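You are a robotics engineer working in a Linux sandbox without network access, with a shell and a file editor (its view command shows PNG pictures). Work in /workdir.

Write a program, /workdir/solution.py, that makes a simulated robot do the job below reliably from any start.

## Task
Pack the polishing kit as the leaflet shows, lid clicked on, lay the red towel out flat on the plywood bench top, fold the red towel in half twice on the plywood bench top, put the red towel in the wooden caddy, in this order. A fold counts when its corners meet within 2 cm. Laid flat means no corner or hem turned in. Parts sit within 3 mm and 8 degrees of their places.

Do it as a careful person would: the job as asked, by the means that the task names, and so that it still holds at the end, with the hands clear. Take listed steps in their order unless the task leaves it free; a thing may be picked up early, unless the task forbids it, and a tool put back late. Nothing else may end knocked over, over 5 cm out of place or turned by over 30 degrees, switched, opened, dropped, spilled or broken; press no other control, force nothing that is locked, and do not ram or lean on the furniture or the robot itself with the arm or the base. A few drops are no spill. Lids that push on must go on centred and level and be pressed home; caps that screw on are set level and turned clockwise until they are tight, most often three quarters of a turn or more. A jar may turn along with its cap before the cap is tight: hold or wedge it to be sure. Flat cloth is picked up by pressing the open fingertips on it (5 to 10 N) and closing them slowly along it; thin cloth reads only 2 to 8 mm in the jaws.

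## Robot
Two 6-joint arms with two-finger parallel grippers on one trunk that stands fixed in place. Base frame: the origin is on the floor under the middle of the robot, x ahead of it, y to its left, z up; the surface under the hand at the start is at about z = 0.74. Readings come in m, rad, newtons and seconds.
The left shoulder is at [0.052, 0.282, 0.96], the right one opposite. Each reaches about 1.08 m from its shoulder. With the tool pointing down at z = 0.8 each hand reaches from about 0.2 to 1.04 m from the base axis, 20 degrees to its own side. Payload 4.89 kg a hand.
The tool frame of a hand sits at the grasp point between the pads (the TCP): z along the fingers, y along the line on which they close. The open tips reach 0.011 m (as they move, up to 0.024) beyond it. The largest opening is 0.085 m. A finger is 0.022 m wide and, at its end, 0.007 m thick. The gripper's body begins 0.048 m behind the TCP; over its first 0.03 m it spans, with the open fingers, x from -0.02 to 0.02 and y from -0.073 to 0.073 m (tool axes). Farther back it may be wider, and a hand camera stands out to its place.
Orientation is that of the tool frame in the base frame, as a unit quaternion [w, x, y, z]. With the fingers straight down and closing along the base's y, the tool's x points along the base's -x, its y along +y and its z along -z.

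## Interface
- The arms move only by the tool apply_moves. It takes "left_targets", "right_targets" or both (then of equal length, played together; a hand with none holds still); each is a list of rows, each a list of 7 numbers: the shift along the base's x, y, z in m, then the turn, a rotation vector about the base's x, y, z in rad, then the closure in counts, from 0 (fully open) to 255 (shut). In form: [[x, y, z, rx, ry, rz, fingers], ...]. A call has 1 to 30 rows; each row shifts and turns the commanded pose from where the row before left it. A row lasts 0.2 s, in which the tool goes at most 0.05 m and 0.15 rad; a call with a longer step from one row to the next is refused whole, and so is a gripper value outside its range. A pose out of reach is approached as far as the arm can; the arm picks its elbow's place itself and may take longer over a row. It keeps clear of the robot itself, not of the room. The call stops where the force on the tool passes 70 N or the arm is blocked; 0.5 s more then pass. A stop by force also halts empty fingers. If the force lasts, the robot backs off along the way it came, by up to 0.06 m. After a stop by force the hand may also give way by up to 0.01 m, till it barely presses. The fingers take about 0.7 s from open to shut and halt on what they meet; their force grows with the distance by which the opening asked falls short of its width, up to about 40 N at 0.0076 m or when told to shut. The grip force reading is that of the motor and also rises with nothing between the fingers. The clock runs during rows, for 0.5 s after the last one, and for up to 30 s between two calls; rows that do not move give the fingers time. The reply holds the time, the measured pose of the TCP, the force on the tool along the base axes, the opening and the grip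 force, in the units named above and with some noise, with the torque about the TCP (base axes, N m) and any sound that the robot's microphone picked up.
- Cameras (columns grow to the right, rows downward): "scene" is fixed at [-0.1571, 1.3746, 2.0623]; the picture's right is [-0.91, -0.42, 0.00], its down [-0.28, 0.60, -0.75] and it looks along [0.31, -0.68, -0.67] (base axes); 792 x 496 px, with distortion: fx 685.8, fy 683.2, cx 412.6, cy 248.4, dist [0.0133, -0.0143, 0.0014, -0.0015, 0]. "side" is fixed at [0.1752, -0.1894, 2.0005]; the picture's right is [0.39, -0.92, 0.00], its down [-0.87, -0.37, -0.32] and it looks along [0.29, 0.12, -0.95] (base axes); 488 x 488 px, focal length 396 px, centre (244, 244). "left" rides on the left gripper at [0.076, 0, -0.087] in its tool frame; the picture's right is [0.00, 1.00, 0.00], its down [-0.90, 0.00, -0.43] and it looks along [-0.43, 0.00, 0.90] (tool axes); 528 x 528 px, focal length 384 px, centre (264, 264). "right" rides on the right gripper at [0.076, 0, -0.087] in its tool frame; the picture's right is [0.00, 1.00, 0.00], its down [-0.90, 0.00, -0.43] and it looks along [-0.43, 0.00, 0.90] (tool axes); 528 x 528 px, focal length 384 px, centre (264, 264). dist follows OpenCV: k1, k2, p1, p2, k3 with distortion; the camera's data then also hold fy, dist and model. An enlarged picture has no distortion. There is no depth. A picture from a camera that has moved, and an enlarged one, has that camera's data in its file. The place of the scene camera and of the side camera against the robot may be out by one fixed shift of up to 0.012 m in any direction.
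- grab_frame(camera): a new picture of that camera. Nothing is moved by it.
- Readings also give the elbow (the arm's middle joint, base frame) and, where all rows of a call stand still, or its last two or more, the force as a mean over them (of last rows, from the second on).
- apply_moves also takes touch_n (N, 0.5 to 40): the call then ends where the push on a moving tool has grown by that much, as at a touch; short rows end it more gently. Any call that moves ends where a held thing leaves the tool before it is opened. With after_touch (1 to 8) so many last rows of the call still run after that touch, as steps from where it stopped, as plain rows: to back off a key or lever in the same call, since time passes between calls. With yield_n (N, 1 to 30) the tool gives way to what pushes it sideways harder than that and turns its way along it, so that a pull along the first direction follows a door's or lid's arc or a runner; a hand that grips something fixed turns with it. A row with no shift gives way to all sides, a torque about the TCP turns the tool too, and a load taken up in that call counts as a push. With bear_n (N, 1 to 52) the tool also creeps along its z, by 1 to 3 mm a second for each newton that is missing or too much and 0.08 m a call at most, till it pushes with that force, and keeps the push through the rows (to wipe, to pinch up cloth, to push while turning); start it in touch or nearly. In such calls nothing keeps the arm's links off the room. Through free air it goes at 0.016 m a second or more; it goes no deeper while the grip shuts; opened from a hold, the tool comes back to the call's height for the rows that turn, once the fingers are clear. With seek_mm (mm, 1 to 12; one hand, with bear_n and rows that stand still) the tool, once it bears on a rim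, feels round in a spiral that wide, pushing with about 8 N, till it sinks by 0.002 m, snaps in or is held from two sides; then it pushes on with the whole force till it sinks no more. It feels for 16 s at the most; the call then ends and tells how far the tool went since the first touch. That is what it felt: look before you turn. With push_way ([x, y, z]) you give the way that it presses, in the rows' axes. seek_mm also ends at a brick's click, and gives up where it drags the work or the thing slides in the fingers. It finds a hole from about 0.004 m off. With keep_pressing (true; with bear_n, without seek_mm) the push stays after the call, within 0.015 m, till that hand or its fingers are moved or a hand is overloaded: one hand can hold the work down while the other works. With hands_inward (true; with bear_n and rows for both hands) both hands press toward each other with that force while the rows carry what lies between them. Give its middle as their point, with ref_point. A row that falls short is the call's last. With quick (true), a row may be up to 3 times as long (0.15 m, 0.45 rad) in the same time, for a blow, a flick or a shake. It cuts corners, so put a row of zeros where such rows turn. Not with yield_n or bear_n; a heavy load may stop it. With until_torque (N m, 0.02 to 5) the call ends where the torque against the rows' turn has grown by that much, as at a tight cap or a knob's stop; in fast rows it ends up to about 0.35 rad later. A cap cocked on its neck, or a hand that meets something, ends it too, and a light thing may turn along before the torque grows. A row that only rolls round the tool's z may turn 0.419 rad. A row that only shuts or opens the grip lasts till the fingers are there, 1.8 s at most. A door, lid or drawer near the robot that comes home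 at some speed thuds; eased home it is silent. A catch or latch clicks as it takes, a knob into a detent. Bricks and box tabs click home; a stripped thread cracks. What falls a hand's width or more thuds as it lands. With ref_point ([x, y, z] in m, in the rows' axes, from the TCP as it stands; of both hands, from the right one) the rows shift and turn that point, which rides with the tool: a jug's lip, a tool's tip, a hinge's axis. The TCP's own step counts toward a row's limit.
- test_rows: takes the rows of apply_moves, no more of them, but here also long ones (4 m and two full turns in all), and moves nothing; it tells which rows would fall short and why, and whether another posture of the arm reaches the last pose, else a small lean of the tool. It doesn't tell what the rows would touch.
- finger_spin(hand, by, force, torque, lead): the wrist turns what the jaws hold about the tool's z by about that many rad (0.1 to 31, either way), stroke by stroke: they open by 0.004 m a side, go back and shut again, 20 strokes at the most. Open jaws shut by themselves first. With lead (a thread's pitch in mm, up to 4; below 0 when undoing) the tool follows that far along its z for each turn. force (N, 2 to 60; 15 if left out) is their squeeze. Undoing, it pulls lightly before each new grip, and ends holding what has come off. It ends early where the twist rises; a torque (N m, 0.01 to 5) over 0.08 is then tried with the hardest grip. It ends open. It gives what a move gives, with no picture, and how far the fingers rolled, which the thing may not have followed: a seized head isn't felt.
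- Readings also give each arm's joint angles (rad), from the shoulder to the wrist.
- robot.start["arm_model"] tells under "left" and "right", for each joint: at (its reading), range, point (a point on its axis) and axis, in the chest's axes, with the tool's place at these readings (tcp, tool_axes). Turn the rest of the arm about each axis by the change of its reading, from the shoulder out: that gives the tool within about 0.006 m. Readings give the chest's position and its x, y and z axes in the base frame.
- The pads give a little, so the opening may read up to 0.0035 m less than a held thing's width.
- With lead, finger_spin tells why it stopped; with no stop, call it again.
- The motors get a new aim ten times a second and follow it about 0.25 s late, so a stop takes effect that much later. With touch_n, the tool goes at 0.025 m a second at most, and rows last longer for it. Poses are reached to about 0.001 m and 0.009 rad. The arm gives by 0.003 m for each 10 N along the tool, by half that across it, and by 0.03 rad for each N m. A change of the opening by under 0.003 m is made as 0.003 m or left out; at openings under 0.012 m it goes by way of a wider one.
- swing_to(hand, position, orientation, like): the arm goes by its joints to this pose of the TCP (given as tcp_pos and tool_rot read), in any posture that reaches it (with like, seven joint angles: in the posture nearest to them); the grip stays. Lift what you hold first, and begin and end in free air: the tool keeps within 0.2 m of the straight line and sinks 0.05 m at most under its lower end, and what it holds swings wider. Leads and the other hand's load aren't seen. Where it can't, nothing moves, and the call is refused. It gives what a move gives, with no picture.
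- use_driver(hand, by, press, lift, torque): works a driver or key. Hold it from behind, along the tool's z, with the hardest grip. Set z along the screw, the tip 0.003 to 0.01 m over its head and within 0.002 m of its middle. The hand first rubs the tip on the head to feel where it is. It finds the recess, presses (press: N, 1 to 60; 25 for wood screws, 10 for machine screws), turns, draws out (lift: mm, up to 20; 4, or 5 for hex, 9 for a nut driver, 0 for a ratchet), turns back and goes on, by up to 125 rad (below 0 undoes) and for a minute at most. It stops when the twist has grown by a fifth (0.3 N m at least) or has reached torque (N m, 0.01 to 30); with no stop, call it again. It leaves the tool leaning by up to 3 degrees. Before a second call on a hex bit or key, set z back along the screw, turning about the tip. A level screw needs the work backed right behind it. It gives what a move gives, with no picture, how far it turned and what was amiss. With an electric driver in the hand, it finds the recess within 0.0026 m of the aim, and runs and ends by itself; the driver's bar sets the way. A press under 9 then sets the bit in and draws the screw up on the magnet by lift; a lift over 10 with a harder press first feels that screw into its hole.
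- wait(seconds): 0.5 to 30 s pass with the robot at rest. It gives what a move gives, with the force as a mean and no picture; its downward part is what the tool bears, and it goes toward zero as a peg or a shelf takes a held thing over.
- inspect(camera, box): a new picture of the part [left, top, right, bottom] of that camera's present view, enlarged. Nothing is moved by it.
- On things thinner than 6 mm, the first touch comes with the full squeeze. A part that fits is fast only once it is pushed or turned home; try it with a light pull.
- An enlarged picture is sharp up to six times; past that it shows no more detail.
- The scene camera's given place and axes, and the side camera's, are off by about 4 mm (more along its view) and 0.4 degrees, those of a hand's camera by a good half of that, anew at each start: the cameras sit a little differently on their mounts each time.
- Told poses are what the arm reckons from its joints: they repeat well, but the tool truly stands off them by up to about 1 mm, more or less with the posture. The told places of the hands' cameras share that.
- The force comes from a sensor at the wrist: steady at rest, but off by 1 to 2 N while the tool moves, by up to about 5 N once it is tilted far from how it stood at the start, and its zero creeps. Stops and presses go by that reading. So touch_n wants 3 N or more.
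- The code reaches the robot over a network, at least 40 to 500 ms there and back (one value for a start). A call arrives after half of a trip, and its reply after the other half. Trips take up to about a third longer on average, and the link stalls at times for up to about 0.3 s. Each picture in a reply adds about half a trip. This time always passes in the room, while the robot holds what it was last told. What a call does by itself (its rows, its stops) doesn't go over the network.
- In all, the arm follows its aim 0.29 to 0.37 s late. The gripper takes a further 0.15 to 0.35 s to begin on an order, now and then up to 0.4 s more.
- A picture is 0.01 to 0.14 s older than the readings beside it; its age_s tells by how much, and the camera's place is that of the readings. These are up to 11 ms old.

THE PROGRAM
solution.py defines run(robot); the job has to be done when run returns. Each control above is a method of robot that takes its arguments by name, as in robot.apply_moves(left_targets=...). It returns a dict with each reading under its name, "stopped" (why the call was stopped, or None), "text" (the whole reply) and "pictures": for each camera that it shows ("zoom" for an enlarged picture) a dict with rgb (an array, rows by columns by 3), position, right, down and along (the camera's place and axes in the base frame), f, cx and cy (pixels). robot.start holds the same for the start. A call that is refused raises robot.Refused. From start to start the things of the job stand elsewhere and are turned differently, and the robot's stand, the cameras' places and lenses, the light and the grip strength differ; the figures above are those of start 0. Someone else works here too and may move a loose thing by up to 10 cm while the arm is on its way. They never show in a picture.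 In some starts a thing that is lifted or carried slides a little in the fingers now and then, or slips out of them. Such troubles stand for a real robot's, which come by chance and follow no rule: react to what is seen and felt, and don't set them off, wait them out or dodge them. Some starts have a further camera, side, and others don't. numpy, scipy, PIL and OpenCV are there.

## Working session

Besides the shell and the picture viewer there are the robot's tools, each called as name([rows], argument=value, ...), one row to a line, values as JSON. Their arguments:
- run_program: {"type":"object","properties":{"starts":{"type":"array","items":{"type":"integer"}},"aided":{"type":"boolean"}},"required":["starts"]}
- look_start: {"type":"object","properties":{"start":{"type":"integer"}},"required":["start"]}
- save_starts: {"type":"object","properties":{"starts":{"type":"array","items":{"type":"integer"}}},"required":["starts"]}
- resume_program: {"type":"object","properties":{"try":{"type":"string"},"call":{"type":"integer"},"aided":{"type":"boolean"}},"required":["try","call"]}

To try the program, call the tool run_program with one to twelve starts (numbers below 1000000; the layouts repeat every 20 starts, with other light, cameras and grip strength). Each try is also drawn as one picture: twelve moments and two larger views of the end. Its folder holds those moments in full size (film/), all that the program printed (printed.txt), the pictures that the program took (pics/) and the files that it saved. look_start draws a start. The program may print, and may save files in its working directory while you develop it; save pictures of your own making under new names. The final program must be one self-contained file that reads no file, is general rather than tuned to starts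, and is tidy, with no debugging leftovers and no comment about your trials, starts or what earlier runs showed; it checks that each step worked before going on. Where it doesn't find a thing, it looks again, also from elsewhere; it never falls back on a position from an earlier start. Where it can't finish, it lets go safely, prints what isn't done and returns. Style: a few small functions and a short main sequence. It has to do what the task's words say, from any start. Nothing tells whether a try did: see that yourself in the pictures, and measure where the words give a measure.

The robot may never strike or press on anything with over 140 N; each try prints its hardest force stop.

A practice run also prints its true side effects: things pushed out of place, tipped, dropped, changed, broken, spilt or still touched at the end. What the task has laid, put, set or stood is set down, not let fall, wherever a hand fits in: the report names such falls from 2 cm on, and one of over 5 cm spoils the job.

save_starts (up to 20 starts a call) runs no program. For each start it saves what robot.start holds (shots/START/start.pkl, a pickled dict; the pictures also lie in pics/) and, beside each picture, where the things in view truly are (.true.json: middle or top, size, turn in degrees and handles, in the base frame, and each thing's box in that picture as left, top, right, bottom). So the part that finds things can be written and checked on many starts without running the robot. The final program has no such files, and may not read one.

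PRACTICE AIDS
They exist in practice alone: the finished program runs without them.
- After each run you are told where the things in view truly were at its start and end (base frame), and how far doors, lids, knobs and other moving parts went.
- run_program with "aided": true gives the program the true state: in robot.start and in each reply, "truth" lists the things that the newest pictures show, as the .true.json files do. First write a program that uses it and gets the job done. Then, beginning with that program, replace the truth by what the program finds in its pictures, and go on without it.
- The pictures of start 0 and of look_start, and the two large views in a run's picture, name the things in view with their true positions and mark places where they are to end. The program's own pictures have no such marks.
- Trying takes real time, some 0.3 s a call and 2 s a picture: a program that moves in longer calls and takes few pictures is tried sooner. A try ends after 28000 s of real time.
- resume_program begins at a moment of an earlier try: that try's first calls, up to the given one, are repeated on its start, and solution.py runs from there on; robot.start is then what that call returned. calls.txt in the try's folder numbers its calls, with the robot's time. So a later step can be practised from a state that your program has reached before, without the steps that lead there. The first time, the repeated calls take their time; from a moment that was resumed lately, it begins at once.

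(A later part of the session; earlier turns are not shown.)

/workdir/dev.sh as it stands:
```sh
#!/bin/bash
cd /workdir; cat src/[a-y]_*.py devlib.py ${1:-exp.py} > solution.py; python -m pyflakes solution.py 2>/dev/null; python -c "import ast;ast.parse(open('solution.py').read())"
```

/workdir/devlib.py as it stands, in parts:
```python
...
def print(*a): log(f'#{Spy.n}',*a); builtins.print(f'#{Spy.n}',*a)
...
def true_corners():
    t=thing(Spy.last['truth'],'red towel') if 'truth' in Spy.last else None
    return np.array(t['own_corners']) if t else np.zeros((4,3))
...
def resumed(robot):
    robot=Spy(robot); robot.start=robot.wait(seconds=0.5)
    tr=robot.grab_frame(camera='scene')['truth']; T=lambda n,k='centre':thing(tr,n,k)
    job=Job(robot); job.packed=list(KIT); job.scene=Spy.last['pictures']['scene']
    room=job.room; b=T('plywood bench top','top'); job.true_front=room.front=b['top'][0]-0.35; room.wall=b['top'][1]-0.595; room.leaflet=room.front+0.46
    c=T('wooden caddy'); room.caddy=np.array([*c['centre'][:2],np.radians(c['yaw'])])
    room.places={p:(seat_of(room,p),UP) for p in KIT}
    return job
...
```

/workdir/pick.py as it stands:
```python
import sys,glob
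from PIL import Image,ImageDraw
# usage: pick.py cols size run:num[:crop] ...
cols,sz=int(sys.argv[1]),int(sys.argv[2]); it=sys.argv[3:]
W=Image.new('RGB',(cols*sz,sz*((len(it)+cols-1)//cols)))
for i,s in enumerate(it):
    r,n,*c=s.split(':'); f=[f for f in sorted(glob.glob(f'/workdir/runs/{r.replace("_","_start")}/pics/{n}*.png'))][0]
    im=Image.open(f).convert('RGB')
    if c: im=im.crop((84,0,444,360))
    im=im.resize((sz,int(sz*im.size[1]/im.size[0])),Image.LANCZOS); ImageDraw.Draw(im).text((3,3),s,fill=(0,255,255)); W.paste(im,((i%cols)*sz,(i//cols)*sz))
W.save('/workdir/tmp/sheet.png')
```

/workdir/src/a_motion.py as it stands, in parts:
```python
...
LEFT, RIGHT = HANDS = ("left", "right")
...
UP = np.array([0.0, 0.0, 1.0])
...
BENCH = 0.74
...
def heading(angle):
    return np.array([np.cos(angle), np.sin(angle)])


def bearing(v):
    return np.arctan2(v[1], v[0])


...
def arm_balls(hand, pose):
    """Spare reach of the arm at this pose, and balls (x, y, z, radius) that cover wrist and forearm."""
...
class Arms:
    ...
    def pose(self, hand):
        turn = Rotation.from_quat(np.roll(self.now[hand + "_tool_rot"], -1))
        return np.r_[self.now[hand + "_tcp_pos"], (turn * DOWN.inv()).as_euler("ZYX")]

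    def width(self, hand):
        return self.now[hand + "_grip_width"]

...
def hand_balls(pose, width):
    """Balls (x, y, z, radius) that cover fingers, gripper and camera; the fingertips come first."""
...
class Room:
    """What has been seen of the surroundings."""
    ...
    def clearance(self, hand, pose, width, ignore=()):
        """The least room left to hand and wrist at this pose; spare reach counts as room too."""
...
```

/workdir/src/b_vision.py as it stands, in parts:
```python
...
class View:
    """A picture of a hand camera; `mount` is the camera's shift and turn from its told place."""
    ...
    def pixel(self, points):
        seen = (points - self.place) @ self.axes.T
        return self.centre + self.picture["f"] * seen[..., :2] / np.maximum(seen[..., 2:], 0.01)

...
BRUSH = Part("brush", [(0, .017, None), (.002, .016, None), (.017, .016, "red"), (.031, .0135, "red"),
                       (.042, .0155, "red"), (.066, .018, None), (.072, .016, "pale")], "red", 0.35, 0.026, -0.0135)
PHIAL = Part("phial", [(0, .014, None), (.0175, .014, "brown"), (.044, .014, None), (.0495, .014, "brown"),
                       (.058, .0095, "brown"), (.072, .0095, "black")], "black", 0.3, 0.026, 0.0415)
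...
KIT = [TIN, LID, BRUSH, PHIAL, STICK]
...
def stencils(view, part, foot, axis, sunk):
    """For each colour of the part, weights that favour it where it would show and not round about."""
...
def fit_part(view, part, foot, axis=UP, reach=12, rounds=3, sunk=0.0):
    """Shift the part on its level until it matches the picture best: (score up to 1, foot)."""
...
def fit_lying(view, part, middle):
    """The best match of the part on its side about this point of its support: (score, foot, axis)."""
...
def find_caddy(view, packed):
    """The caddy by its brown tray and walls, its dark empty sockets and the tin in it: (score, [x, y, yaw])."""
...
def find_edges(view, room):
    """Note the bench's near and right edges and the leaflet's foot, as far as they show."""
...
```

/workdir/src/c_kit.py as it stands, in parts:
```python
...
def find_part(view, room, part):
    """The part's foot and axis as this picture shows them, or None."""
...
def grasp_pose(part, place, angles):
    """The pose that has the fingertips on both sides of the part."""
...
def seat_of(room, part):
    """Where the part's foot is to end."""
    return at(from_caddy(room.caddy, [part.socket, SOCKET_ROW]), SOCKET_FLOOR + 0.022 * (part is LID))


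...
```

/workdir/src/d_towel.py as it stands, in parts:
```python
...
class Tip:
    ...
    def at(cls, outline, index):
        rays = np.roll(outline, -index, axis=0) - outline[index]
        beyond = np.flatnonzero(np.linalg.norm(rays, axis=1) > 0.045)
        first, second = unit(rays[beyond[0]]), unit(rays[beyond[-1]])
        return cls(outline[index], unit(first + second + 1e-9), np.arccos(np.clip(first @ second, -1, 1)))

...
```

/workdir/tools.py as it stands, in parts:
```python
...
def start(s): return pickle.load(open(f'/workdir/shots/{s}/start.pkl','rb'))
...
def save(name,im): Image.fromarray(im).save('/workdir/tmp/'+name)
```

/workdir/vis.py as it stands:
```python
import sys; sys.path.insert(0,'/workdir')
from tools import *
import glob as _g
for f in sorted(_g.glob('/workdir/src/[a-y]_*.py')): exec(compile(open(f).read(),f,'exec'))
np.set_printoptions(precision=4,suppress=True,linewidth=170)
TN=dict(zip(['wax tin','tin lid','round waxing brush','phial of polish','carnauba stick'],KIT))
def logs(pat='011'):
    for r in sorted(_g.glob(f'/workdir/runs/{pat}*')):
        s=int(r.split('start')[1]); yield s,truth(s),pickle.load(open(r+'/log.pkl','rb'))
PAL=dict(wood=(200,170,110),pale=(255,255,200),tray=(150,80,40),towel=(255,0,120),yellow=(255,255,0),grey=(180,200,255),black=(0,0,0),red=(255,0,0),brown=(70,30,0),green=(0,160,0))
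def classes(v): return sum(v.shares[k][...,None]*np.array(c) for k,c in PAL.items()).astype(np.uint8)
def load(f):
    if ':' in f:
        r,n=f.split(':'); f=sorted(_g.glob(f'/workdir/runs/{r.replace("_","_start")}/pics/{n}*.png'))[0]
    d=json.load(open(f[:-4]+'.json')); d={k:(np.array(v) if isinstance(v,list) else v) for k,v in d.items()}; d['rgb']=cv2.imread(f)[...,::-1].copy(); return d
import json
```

View /workdir/tmp/sheet.png

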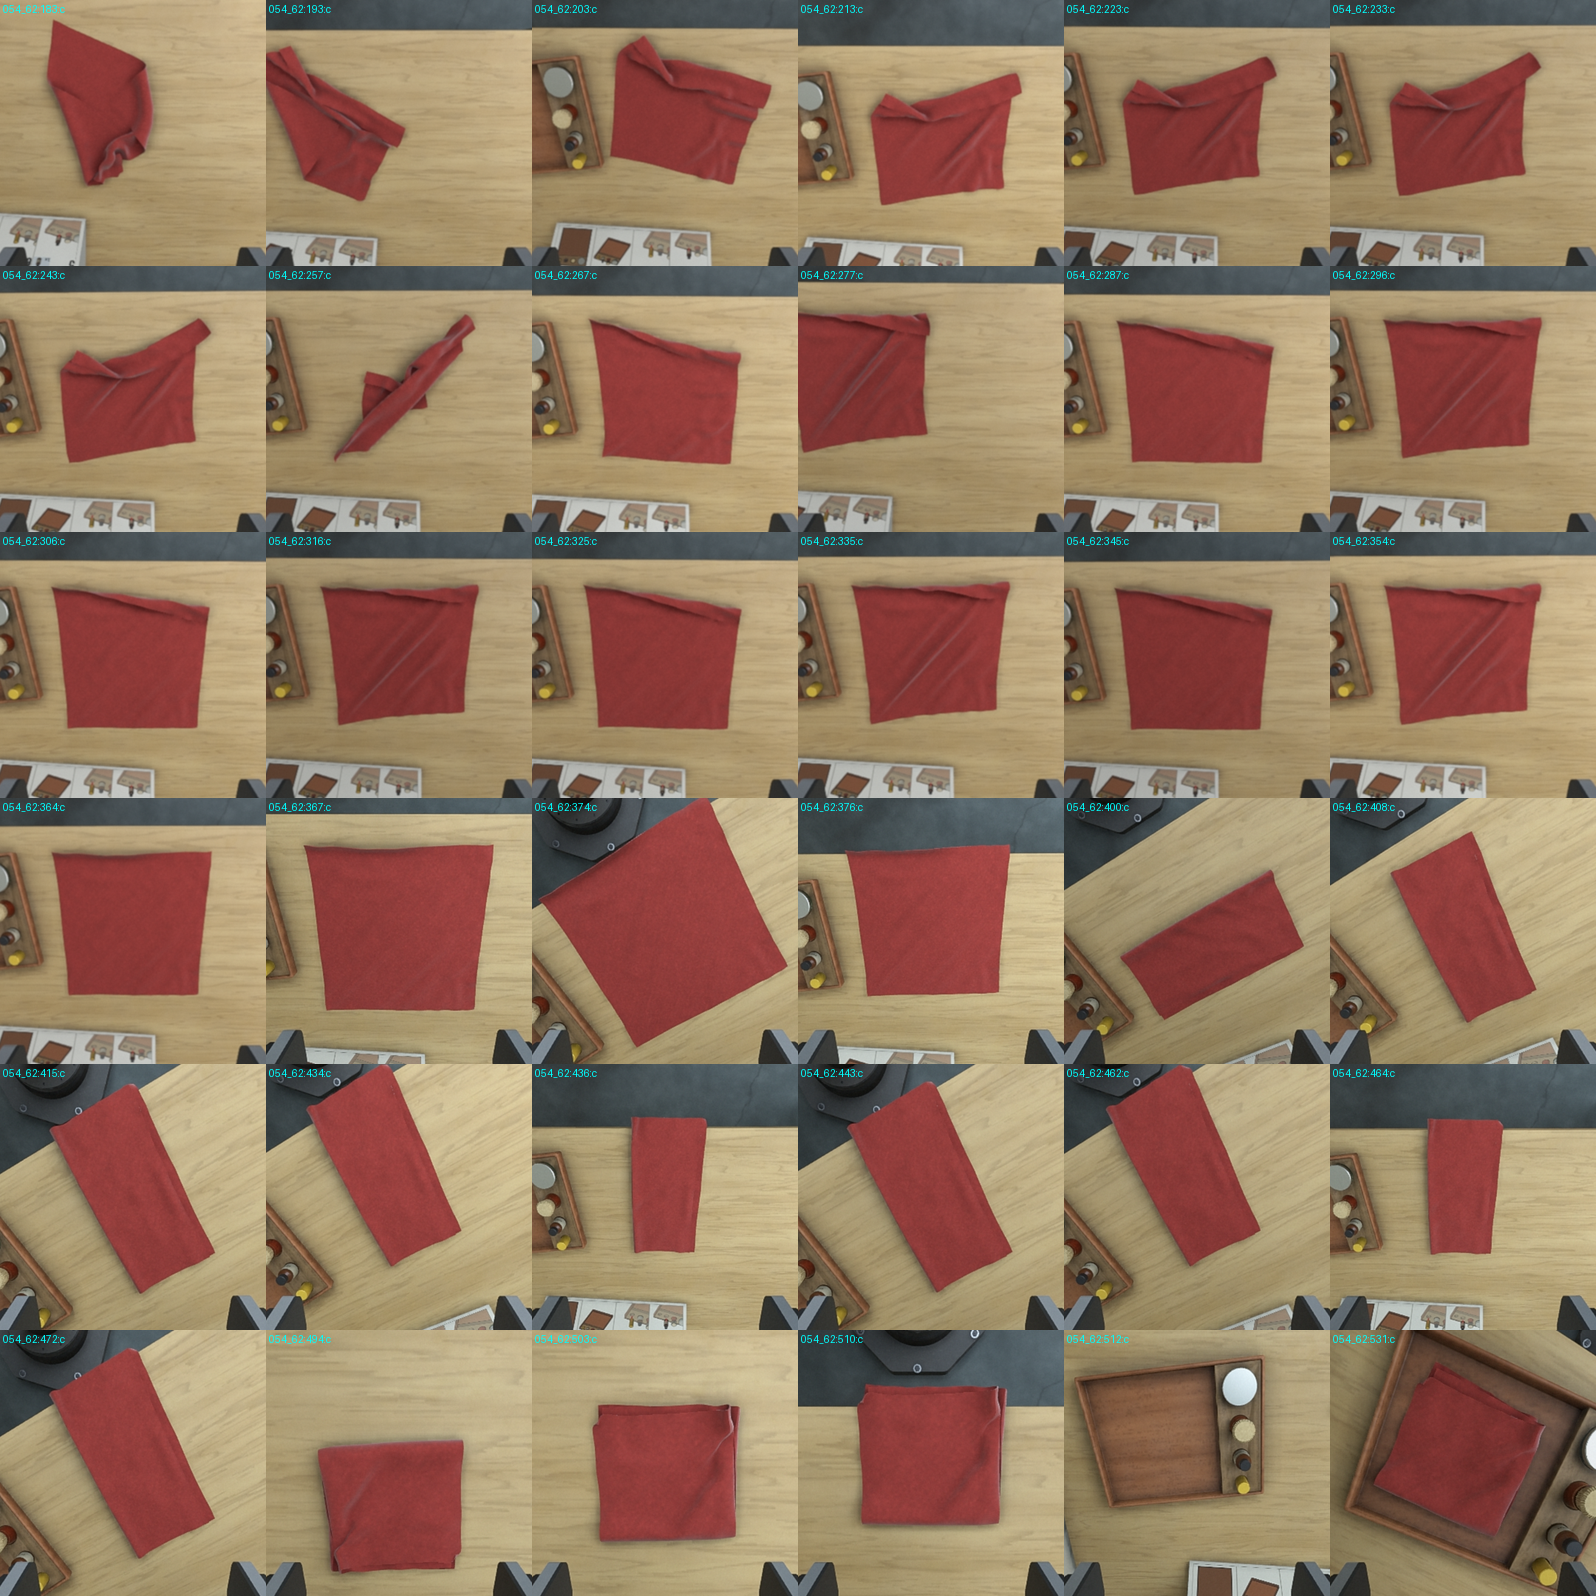

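```bash
cd /workdir && L=$(ls runs/054_start62/pics | grep left.png | head -6 | cut -c1-3); echo $L; python pick.py 3 500 $(for n in $L; do echo 054_62:$n; done); grep -n "grab_frame" runs/054_start62/calls.txt | cut -d: -f2 | cut -d' ' -f1 | tr '\n' ' '; ls runs/054_start62/film
```

```text
000 168 183 193 203 213
2 4 6 9 11 13 15 17 23 28 39 41 43 49 53 64 66 68 74 78 88 90 92 97 101 111 113 115 118 122 135 148 157 166 175 184 193 202 215 224 233 242 251 260 269 278 287 296 305 314 317 324 326 349 356 363 381 383 390 408 410 417 439 447 454 456 474 00_0s.png
01_42s.png
02_80s.png
03_123s.png
04_176s.png
05_248s.png
06_388s.png
07_550s.png
08_720s.png
09_845s.png
10_990s.png
11_1137s.png
```

View /workdir/tmp/sheet.png

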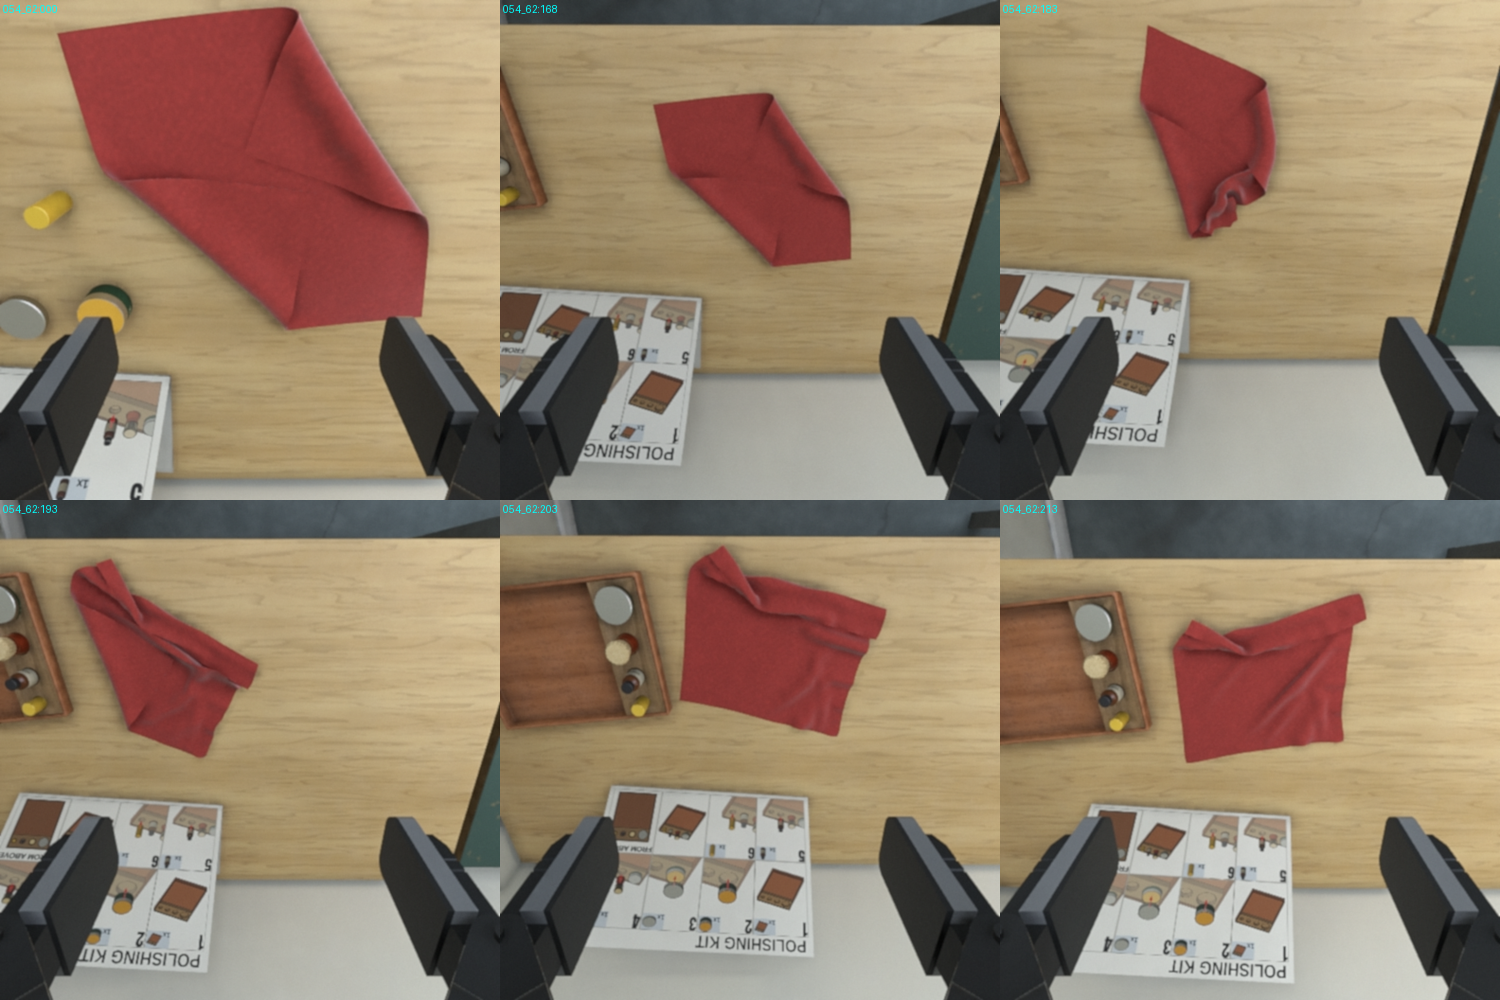

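```bash
cd /workdir && grep -E "^1(3[4-9]|4[0-9]) " runs/054_start62/calls.txt | tr '\n' ';'; cat > exp2.py <<'E'
def corners(job,tag):
    job.robot.grab_frame(camera='scene'); c=true_corners(); a=job.arms; builtins.print(tag,(1000*(c-[0,0,0.74])).round().astype(int).tolist(),'L',a.pose(LEFT).round(3),round(a.width(LEFT)*1000,1),'R',a.pose(RIGHT).round(3),round(a.width(RIGHT)*1000,1))
def run(robot):
    builtins.print(robot.start['text'][:300])
    job=resumed(robot); corners(job,'now'); job.robot.grab_frame(camera='right'); job.robot.grab_frame(camera='left')
E
./dev.sh exp2.py
```

```text
134 291.5 s apply_moves;135 291.9 s grab_frame;136 292.9 s test_rows;137 298.2 s apply_moves;138 299.8 s apply_moves;139 302.0 s apply_moves;140 310.0 s apply_moves;141 314.0 s apply_moves;142 316.7 s apply_moves;143 319.7 s apply_moves;144 322.5 s apply_moves;145 324.3 s apply_moves;146 327.4 s apply_moves;147 331.8 s apply_moves;148 332.1 s grab_frame;149 333.2 s test_rows;
```

resume_program(try="054_start62", call=142, aided=true)

```text
start 62: the program ran to its end; ended at 320 s after 5 calls; force stops 0; side effects: shop towel is still touched; picture: runs/059_start62/film.png
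truly, at the start (base frame, m): wooden caddy middle [0.619, -0.336, 0.755], turned 6.0 degrees; wax tin middle [0.819, 0.041, 0.755], turned 124.0 degrees; round waxing brush middle [0.794, -0.154, 0.776], turned 0.0 degrees; phial of polish middle [0.518, -0.114, 0.776], turned -86.0 degrees; carnauba stick middle [0.698, 0.013, 0.765], turned -165.0 degrees; tin lid middle [0.837, -0.061, 0.745], turned -80.0 degrees; red towel middle [0.689, 0.226, 0.744], its own corners [[0.65, 0.197, 0.742], [0.552, 0.041, 0.741], [0.688, 0.268, 0.742], [0.838, 0.403, 0.741]], 68% lying open; plywood bench top top [0.79, 0.015, 0.74], turned -90.0 degrees; wooden caddy top [0.623, -0.373, 0.745], turned 6.0 degrees
truly, at the end (base frame, m): wooden caddy middle [0.619, -0.336, 0.755], turned 6.0 degrees; wax tin middle [0.531, -0.233, 0.767], turned 124.0 degrees; round waxing brush middle [0.593, -0.226, 0.788], turned 0.0 degrees; phial of polish middle [0.648, -0.22, 0.788], turned -86.0 degrees; carnauba stick middle [0.697, -0.216, 0.777], turned -166.0 degrees; tin lid middle [0.531, -0.233, 0.779], turned -81.0 degrees; red towel middle [0.673, 0.159, 0.768], its own corners [[0.64, 0.17, 0.742], [0.48, 0.067, 0.741], [0.694, 0.199, 0.766], [0.786, 0.178, 0.837]], 48% lying open; plywood bench top top [0.79, 0.015, 0.74], turned -90.0 degrees; wooden caddy top [0.623, -0.373, 0.745], turned 6.0 degrees; leaflet middle [1.008, -0.115, 0.873], turned -94.0 degrees
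time: 316.7
left_tcp_pos: [0.7825, 0.175, 0.903]
left_tool_rot: [-0.002, -0.381, 0.925, 0.0]
left_force: [0.1, -0.6, -0.3]
left_torque: [0.09, 0.01, -0.02]
left_grip_width: 0.0016
left_grip_force: 3.3
left_joint angles: [0.15, 0.728, 0.0, 1.187, 1.911, 1.569, 0.932]
left_elbow: [0.3379, 0.3709, 1.27
now [[640, 170, 2], [480, 67, 1], [694, 199, 26], [786, 178, 97]] L [0.783 0.175 0.903 0.781 0.004 0.002] 1.6 R [ 0.512 -0.095  0.904  0.78   0.005 -0.002] 0.0
```

resume_program(try="054_start62", call=140, aided=true)

```text
start 62: the program ran to its end; ended at 314 s after 5 calls; force stops 0; side effects: shop towel is still touched; picture: runs/060_start62/film.png
truly, at the start (base frame, m): wooden caddy middle [0.619, -0.336, 0.755], turned 6.0 degrees; wax tin middle [0.819, 0.041, 0.755], turned 124.0 degrees; round waxing brush middle [0.794, -0.154, 0.776], turned 0.0 degrees; phial of polish middle [0.518, -0.114, 0.776], turned -86.0 degrees; carnauba stick middle [0.698, 0.013, 0.765], turned -165.0 degrees; tin lid middle [0.837, -0.061, 0.745], turned -80.0 degrees; red towel middle [0.689, 0.226, 0.744], its own corners [[0.65, 0.197, 0.742], [0.552, 0.041, 0.741], [0.688, 0.268, 0.742], [0.838, 0.403, 0.741]], 68% lying open; plywood bench top top [0.79, 0.015, 0.74], turned -90.0 degrees; wooden caddy top [0.623, -0.373, 0.745], turned 6.0 degrees
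truly, at the end (base frame, m): wooden caddy middle [0.619, -0.336, 0.755], turned 6.0 degrees; wax tin middle [0.531, -0.233, 0.767], turned 124.0 degrees; round waxing brush middle [0.593, -0.226, 0.788], turned 0.0 degrees; phial of polish middle [0.648, -0.22, 0.788], turned -86.0 degrees; carnauba stick middle [0.697, -0.216, 0.777], turned -166.0 degrees; tin lid middle [0.531, -0.233, 0.779], turned -81.0 degrees; red towel middle [0.691, 0.226, 0.746], its own corners [[0.653, 0.2, 0.743], [0.554, 0.039, 0.744], [0.69, 0.268, 0.742], [0.844, 0.398, 0.743]], 58% lying open; plywood bench top top [0.79, 0.015, 0.74], turned -90.0 degrees; wooden caddy top [0.623, -0.373, 0.745], turned 6.0 degrees
time: 310.0
left_tcp_pos: [0.8148, 0.3706, 0.7654]
left_tool_rot: [0.0, -0.433, 0.901, 0.0]
left_force: [-1.3, -0.3, 7.7]
left_mean force: [-0.9, -0.31, 7.15]
left_torque: [0.02, 0.05, 0.0]
left_grip_width: 0.0016
left_grip_force: 3.1
left_joint angles: [-0.113, 0.871, 0.0, 1.316, 2.187, 1.571, 0.78
now [[653, 200, 3], [554, 39, 4], [690, 268, 2], [844, 398, 3]] L [0.815 0.371 0.765 0.896 0.    0.   ] 1.6 R [ 0.577  0.072  0.766  0.9   -0.004  0.   ] 1.1
```

```bash
cd /workdir && cat > tmp/last.py <<'P'
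import sys,glob
from PIL import Image
r=sorted(glob.glob('/workdir/runs/'+sys.argv[1]+'*'))[-1]; n=int(sys.argv[2]); sz=int(sys.argv[3]) if len(sys.argv)>3 else 500; cols=int(sys.argv[4]) if len(sys.argv)>4 else n
fs=[f for f in sorted(glob.glob(r+'/pics/*.png')) if 'scene' not in f and 'side' not in f][-n:]
W=Image.new('RGB',(sz*cols,sz*((n+cols-1)//cols))); [W.paste(Image.open(f).convert('RGB').resize((sz,sz),Image.LANCZOS),(sz*(i%cols),sz*(i//cols))) for i,f in enumerate(fs)]; W.save('/workdir/tmp/sheet.png')
P
python tmp/last.py 060 2 500
```

```text
(no output)
```

View /workdir/tmp/sheet.png

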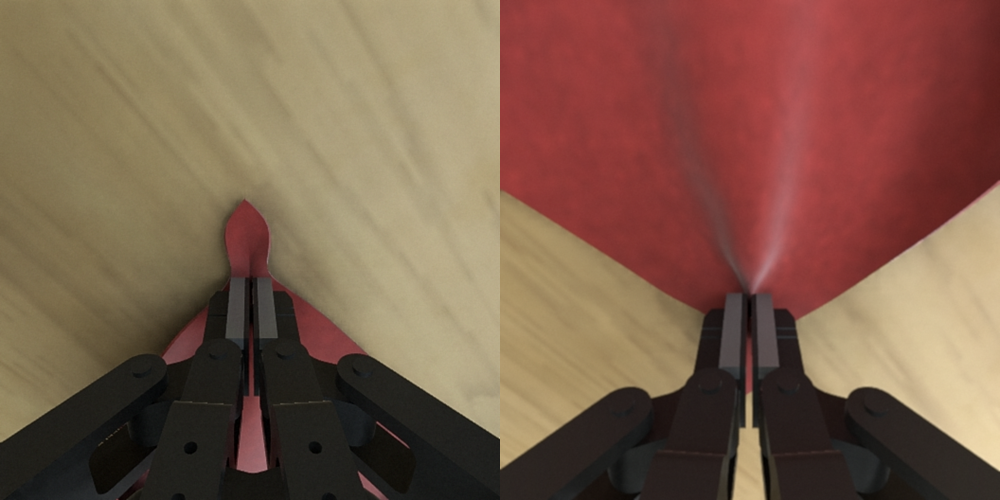

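```bash
cd /workdir; grep -h "spread" runs/049_*/log.txt runs/047_*/log.txt | awk '{print $4,$6,$8,$10,$12,$14,$15}' | tr '\n' ';'
```

```text
0.680 25 435x215 0.730 0.645 81 [[-40,;0.420 31 409x199 0.494 0.380 224 447;0.820 31 323x320 0.794 0.774 459 404;0.990 5 325x321 0.955 0.938 453 467;0.970 14 323x321 0.939 0.921 464 452;1.000 4 323x320 0.969 0.948 457 466;0.680 25 438x216 0.731 0.653 80 [[-38,;0.410 32 391x204 0.495 0.372 230 434;0.820 30 322x320 0.796 0.777 460 395;0.980 7 326x322 0.955 0.947 456 463;0.680 25 443x218 0.731 0.666 81 [[-55,;0.430 31 415x207 0.499 0.405 227 442;0.930 19 330x324 0.904 0.912 463 440;0.990 5 329x327 0.964 0.977 462 463;0.680 25 437x218 0.729 0.656 80 [[-21,;0.410 31 408x196 0.497 0.375 223 446;0.660 25 313x310 0.684 0.626 342 446;0.800 25 342x306 0.764 0.755 463 381;1.000 4 326x323 0.955 0.948 458 466;0.680 25 439x217 0.730 0.655 80 [[-45,;0.410 30 408x197 0.499 0.378 222 446;0.960 12 326x322 0.931 0.922 464 449;1.000 6 323x323 0.970 0.957 461 464;0.670 26 437x215 0.731 0.649 81 [[-49,;0.420 31 405x199 0.500 0.380 224 442;0.930 19 325x319 0.900 0.881 463 438;1.000 4 325x324 0.959 0.950 459 465;0.680 25 439x216 0.731 0.655 80 [[-56,;0.420 35 396x205 0.500 0.383 232 441;0.840 35 325x319 0.809 0.791 460 396;1.000 4 326x324 0.959 0.959 458 466;0.680 25 439x215 0.733 0.655 81 [[-54,;0.430 31 397x206 0.499 0.385 235 444;0.740 30 328x322 0.699 0.696 452 331;0.830 29 316x315 0.853 0.801 421 419;0.860 24 329x318 0.833 0.822 461 393;0.880 24 315x315 0.899 0.843 432 427;0.900 24 331x320 0.863 0.862 463 397;0.900 24 317x317 0.903 0.859 436 426;0.940 20 326x325 0.897 0.894 463 405;0.910 20 319x316 0.915 0.872 437 425;0.940 18 325x324 0.902 0.893 464 403;0.910 18 321x317 0.910 0.874 436 420;0.910 21 326x324 0.876 0.871 463 392;0.930 16 322x320 0.910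 0.887 440 417;0.920 21 324x323 0.890 0.882 463 398;0.930 19 323x321 0.917 0.897 440 431;0.910 20 325x322 0.876 0.865 463 430;0.980 7 325x324 0.959 0.951 460 463;0.680 25 441x218 0.731 0.663 80 [[-26,;0.430 30 403x207 0.500 0.395 235 441;0.800 31 328x323 0.767 0.767 457 395;0.990 6 325x324 0.968 0.965 459 464;0.680 25 439x217 0.730 0.657 81 [[-56,;0.420 31 402x198 0.514 0.386 227 445;0.800 32 325x324 0.777 0.774 463 330;0.390 19 445x190 0.442 0.353 464 175;0.300 25 442x155 0.404 0.261 463 148;0.280 20 450x132 0.423 0.238 466 147;0.270 24 448x130 0.424 0.234 465 144;0.270 24 445x133 0.422 0.235 465 148;0.250 28 454x102 0.487 0.214 116 [[-91,;0.240 26 451x97 0.503 0.209 110 [[-86,;0.260 27 450x106 0.487 0.218 119 [[-94,;0.250 26 449x102 0.489 0.212 115 [[-89,;0.240 28 451x100 0.479 0.205 114 [[-85,;0.230 29 450x99 0.477 0.202 111 [[-81,;0.240 28 451x100 0.474 0.203 113 [[-80,;0.230 27 450x100 0.480 0.203 112 [[-77,;0.240 28 450x99 0.478 0.202 112 [[-76,;0.230 27 450x100 0.472 0.201 113 [[-76,;0.240 27 451x102 0.469 0.203 114 [[-74,;0.240 27 452x100 0.476 0.203 113 [[-73,;0.240 27 450x96 0.493 0.202 109 [[-66,;0.240 26 449x95 0.500 0.202 108 [[-64,;0.240 26 449x101 0.481 0.207 114 [[-69,;0.240 25 451x97 0.488 0.203 111 [[-63,;0.240 25 453x98 0.486 0.204 111 [[-63,;0.240 25 452x98 0.479 0.201 112 [[-63,;0.240 24 451x98 0.484 0.202 111 [[-61,;0.240 24 451x99 0.470 0.199 113 [[-62,;0.230 25 450x101 0.461 0.198 113 [[-65,;0.240 24 450x100 0.468 0.199 113 [[-63,;0.680 25 439x217 0.731 0.657 80 [[-52,;0.420 32 406x204 0.496 0.389 231 445;0.950 16 325x324 0.915 0.909 464 443;1.000 4 326x326 0.965 0.965 461 465;0.680 25 439x217 0.730 0.658 81 [[-19,;0.410 33 392x211 0.485 0.379 237 444;0.870 29 333x316 0.839 0.832 461 420;0.990 5 326x325 0.959 0.956 460 464;grep: runs/047_*/log.txt: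 No such file or directory
```

```bash
cd /workdir && for s in 60 63 64 65 66 67 68 69; do echo -n "$s: "; ls runs/054_start$s/pics | grep left.png | grep -v ^000 | cut -c1-3 | tr '\n' ' '; echo; done; python pick.py 7 228 $(for s in 60 65 67 68; do L=($(ls runs/054_start$s/pics | grep left.png | grep -v ^000 | cut -c1-3)); for k in 0 1 2 3 4 5 6; do echo 054_$s:${L[$k]:-${L[-1]}}:c; done; done)
```

```text
60: 201 216 226 236 251 261 271 
63: 173 192 203 213 
64: 172 187 197 207 
65: 205 224 234 
66: 158 178 188 
67: 200 215 225 235 
68: 169 190 200 210 
69: 179 194 204 215 
```

View /workdir/tmp/sheet.png

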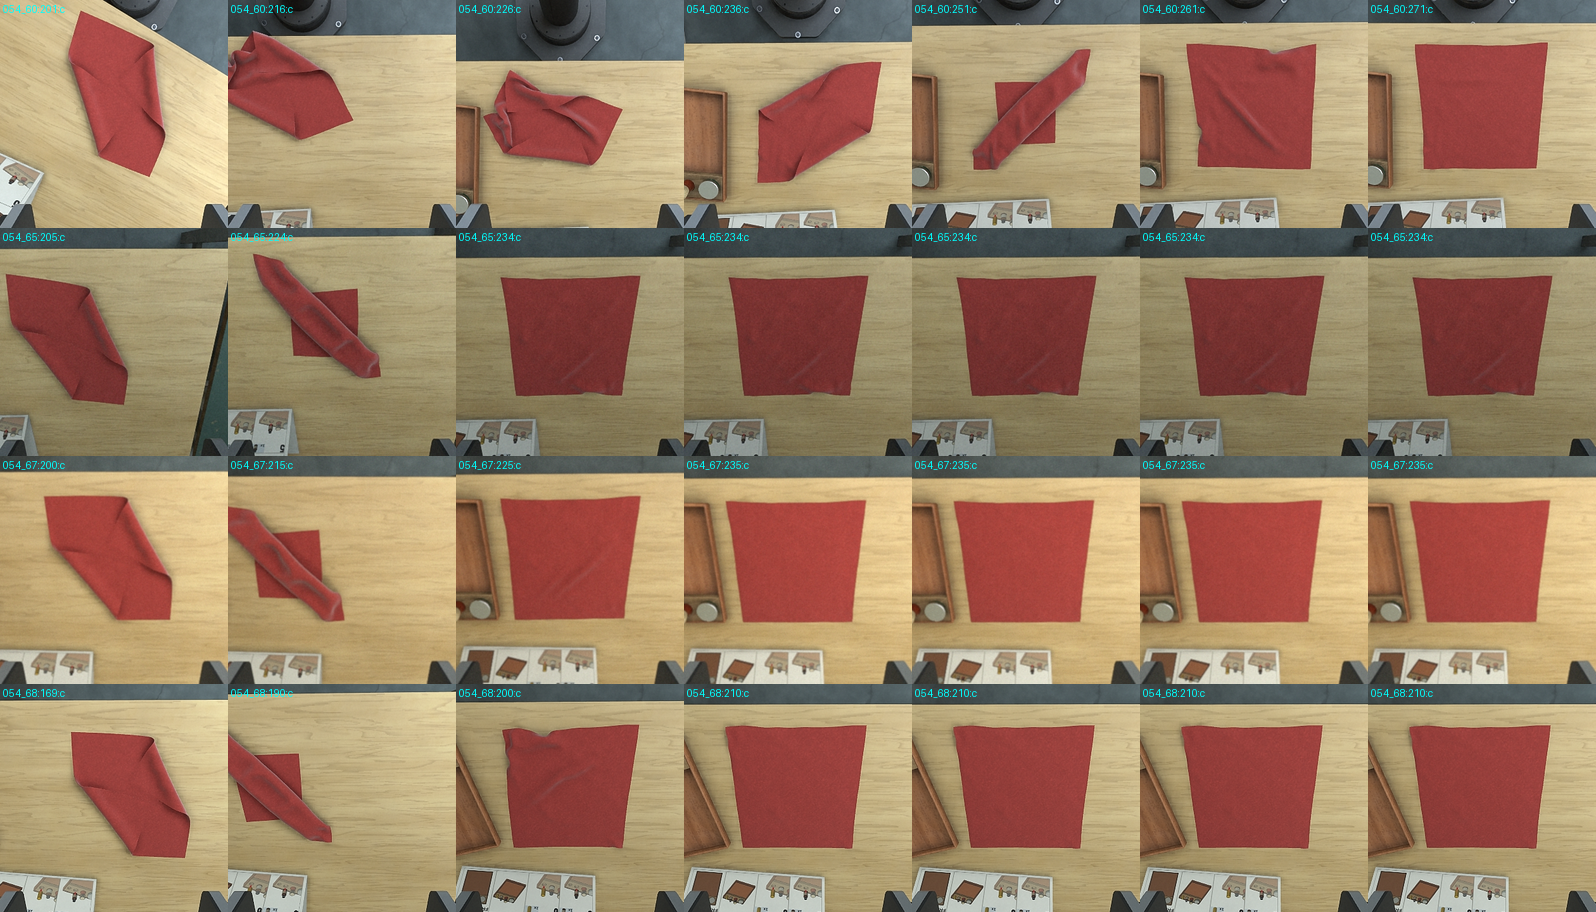

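```bash
cd /workdir && cat tmp/fake.py; cat > tmp/su.py <<'P'
from vis import *
room=Room(); find_edges(View(load('054_61:002')),room); print(room)
for n in ('141','160','180','200','220'):
    v=View(load('054_61:'+n)); sc,room.caddy=find_caddy(v,KIT[:3]); room.places={p:(seat_of(room,p),UP) for p in KIT[:3]}
    for p in KIT[3:]: room.places[p]=find_part(v,room,p)
    place=room.places[PHIAL]; part=PHIAL; width=2*part.radius+.016
    yaws = [yaw for yaw in bearing(place[1]) + np.pi * np.arange(-1, 2) if abs(yaw) < 2.3]
    print(n,place,yaws)
    for yaw in yaws:
        pose=grasp_pose(part, place, (yaw, 1.07 if heading(yaw) @ place[1][:2] > 0 else -0.5, 0))
        spare,arm=arm_balls(RIGHT,pose); balls=np.r_[hand_balls(pose,width),arm]; x,y,z,r=balls.T
        print('  ',pose.round(2),room.clearance(RIGHT,pose,width,[part]),'spare',round(spare,3),'leaf',(0.8*(room.leaflet-x)+0.58*(z-BENCH)-r).min().round(3),'bench',np.where(r>0.02,z-BENCH-r,1).min().round(3))
P
./py tmp/su.py
```

```text
from vis import *
import json,pickle
def thing(truth,name,key='centre'):
    truth=truth['things'] if isinstance(truth,dict) else truth
    return next((t for t in truth if t['name']==name and key in t),None)
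def room_of(n):
    tr=json.load(open(f'/workdir/shots/{n}/pics/000_scene.true.json')); T=lambda n,k='centre':thing(tr,n,k)
    room=Room(); b=T('plywood bench top','top'); room.front=b['top'][0]-0.35; room.wall=b['top'][1]-0.595; room.leaflet=room.front+0.46
    c=T('wooden caddy'); room.caddy=np.array([*c['centre'][:2],np.radians(c['yaw'])])
    return room,T
Room(front=np.float64(0.452), wall=np.float64(-0.628), leaflet=np.float64(0.9159999999999999), caddy=None, places={}, towel=[], setbacks=0)
141 [array([ 0.7055, -0.0959,  0.754 ]), array([1., 0., 0.])] [np.float64(0.0)]
   [ 0.76 -0.1   0.76  0.    1.07  0.  ] -0.09850956797579091 spare -0.094 leaf -0.024 bench 0.031
160 [array([ 0.7015, -0.0609,  0.754 ]), array([ 0.9237, -0.3831,  0.    ])] [np.float64(-0.3931853071795859)]
   [ 0.75 -0.08  0.76 -0.39  1.07  0.  ] -0.0493640295129748 spare -0.044 leaf -0.004 bench 0.031
180 [array([ 0.7019, -0.0633,  0.754 ]), array([ 0.9237, -0.3831,  0.    ])] [np.float64(-0.3931853071795859)]
   [ 0.75 -0.08  0.76 -0.39  1.07  0.  ] -0.049199203875094015 spare -0.044 leaf -0.005 bench 0.031
200 [array([ 0.7039, -0.0594,  0.754 ]), array([ 0.8901, -0.4557,  0.    ])] [np.float64(-0.473185307179586)]
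   [ 0.75 -0.08  0.76 -0.47  1.07  0.  ] -0.03666938555888221 spare -0.032 leaf 0.001 bench 0.031
220 [array([ 0.7019, -0.0627,  0.754 ]), array([ 0.9076, -0.4198,  0.    ])] [np.float64(-0.433185307179586)]
   [ 0.75 -0.09  0.76 -0.43  1.07  0.  ] -0.04174854093968449 spare -0.037 leaf -0.001 bench 0.031
```

```bash
cd /workdir && cat > tmp/br.py <<'P'
from vis import *
import re
B={60:(0.563,-0.15),62:(0.794,-0.154),63:(0.646,-0.088),64:(0.836,-0.128),65:(0.717,-0.243),66:(0.691,-0.214),67:(0.864,-0.079),68:(0.534,-0.042),69:(0.986,-0.274),61:(0.739,-0.043)}
out=[]
for s,b in B.items():
    row=[]
    for f in sorted(_g.glob(f'/workdir/runs/054_start{s}/pics/*right.png'))[1:34]:
        v=View(load(f)); foot=at(b); d=np.linalg.norm(v.place-foot)
        u=v.pixel(foot+0.03*UP)
        if d<0.27 and abs(u[0]-264)<40 and 100<u[1]<450:
            sc,ft=fit_part(v,BRUSH,foot,reach=25); ly=fit_lying(v,BRUSH,foot)[0]
            row.append(f'{f[-13:-10]} d{d*100:.0f} {sc:.2f}/{ly:.2f} e{np.linalg.norm(ft-foot)*1000:.0f}')
    print(s,*row,sep=' | ')
P
./py tmp/br.py
```

```text
Traceback (most recent call last):
  File "/workdir/tmp/br.py", line 7, in <module>
    for f in sorted(_g.glob(f'/workdir/runs/054_start{s}/pics/*right.png'))[1:34]:
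                    ^^
NameError: name '_g' is not defined
```

```bash
cd /workdir && sed -i 's/^import re/import glob as _g/' tmp/br.py && ./py tmp/br.py
```

```text
60 | 081 d25 0.45/0.28 e3 | 083 d21 0.30/0.25 e4 | 090 d15 0.20/0.29 e5 | 100 d25 0.49/0.29 e3 | 102 d21 0.39/0.27 e4 | 106 d15 0.23/0.30 e4
62 | 086 d25 0.67/0.35 e1 | 089 d21 0.65/0.34 e1 | 096 d16 0.34/0.37 e2
63 | 081 d23 0.58/0.32 e4 | 091 d25 0.71/0.31 e5 | 093 d21 0.66/0.32 e5 | 098 d16 0.30/0.35 e5
64 | 053 d27 0.58/0.34 e3 | 056 d23 0.53/0.33 e3 | 085 d25 0.68/0.33 e4 | 087 d21 0.67/0.33 e3 | 095 d16 0.41/0.38 e3
65 | 107 d25 0.53/0.31 e3 | 110 d21 0.38/0.28 e3 | 117 d16 0.20/0.33 e3 | 126 d25 0.74/0.32 e3 | 129 d21 0.73/0.33 e3 | 132 d15 0.40/0.36 e4
66 | 079 d25 0.69/0.32 e2 | 081 d21 0.66/0.33 e2 | 085 d16 0.35/0.36 e3
67 | 088 d25 0.61/0.31 e1 | 090 d21 0.59/0.32 e1 | 096 d16 0.31/0.36 e2
68 | 085 d25 0.71/0.29 e1 | 088 d21 0.69/0.32 e1 | 091 d16 0.35/0.37 e1
69 | 074 d24 0.54/0.31 e1 | 076 d20 0.53/0.36 e0 | 080 d15 0.29/0.38 e2
61 | 091 d25 0.66/0.32 e3 | 094 d21 0.63/0.32 e3 | 097 d15 0.34/0.35 e3
```

```bash
cd /workdir && cat > tmp/br2.py <<'P'
from vis import *
B={60:(0.563,-0.15),63:(0.646,-0.088),65:(0.717,-0.243),67:(0.864,-0.079),68:(0.534,-0.042)}
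top=[];bot=[]
for s,n in [(60,'083'),(60,'090'),(65,'110'),(65,'117'),(63,'081'),(68,'091')]:
    v=View(load(f'054_{s}:{n}')); sc,ft=fit_part(v,BRUSH,at(B[s]),reach=25)
    corner,size,w=stencils(v,BRUSH,ft,UP,0); c=v.pixel(ft+0.04*UP).astype(int); h=130
    im=v.picture['rgb'].copy(); cl=classes(v)
    for k,col in (('red',(0,255,0)),('pale',(0,0,255))):
        cs=cv2.findContours(np.uint8(w[k]>0),cv2.RETR_EXTERNAL,cv2.CHAIN_APPROX_NONE)[0]
        cv2.drawContours(cl,cs,-1,col,1,offset=tuple(corner.astype(int).tolist()))
    crop=lambda a:cv2.getRectSubPix(a,(2*h,2*h),tuple(map(float,c)))
    top.append(crop(im)); bot.append(crop(cl))
cv2.imwrite('/workdir/tmp/sheet.png',np.vstack([np.hstack(top),np.hstack(bot)])[...,::-1])
P
./py tmp/br2.py
```

```text
(no output)
```

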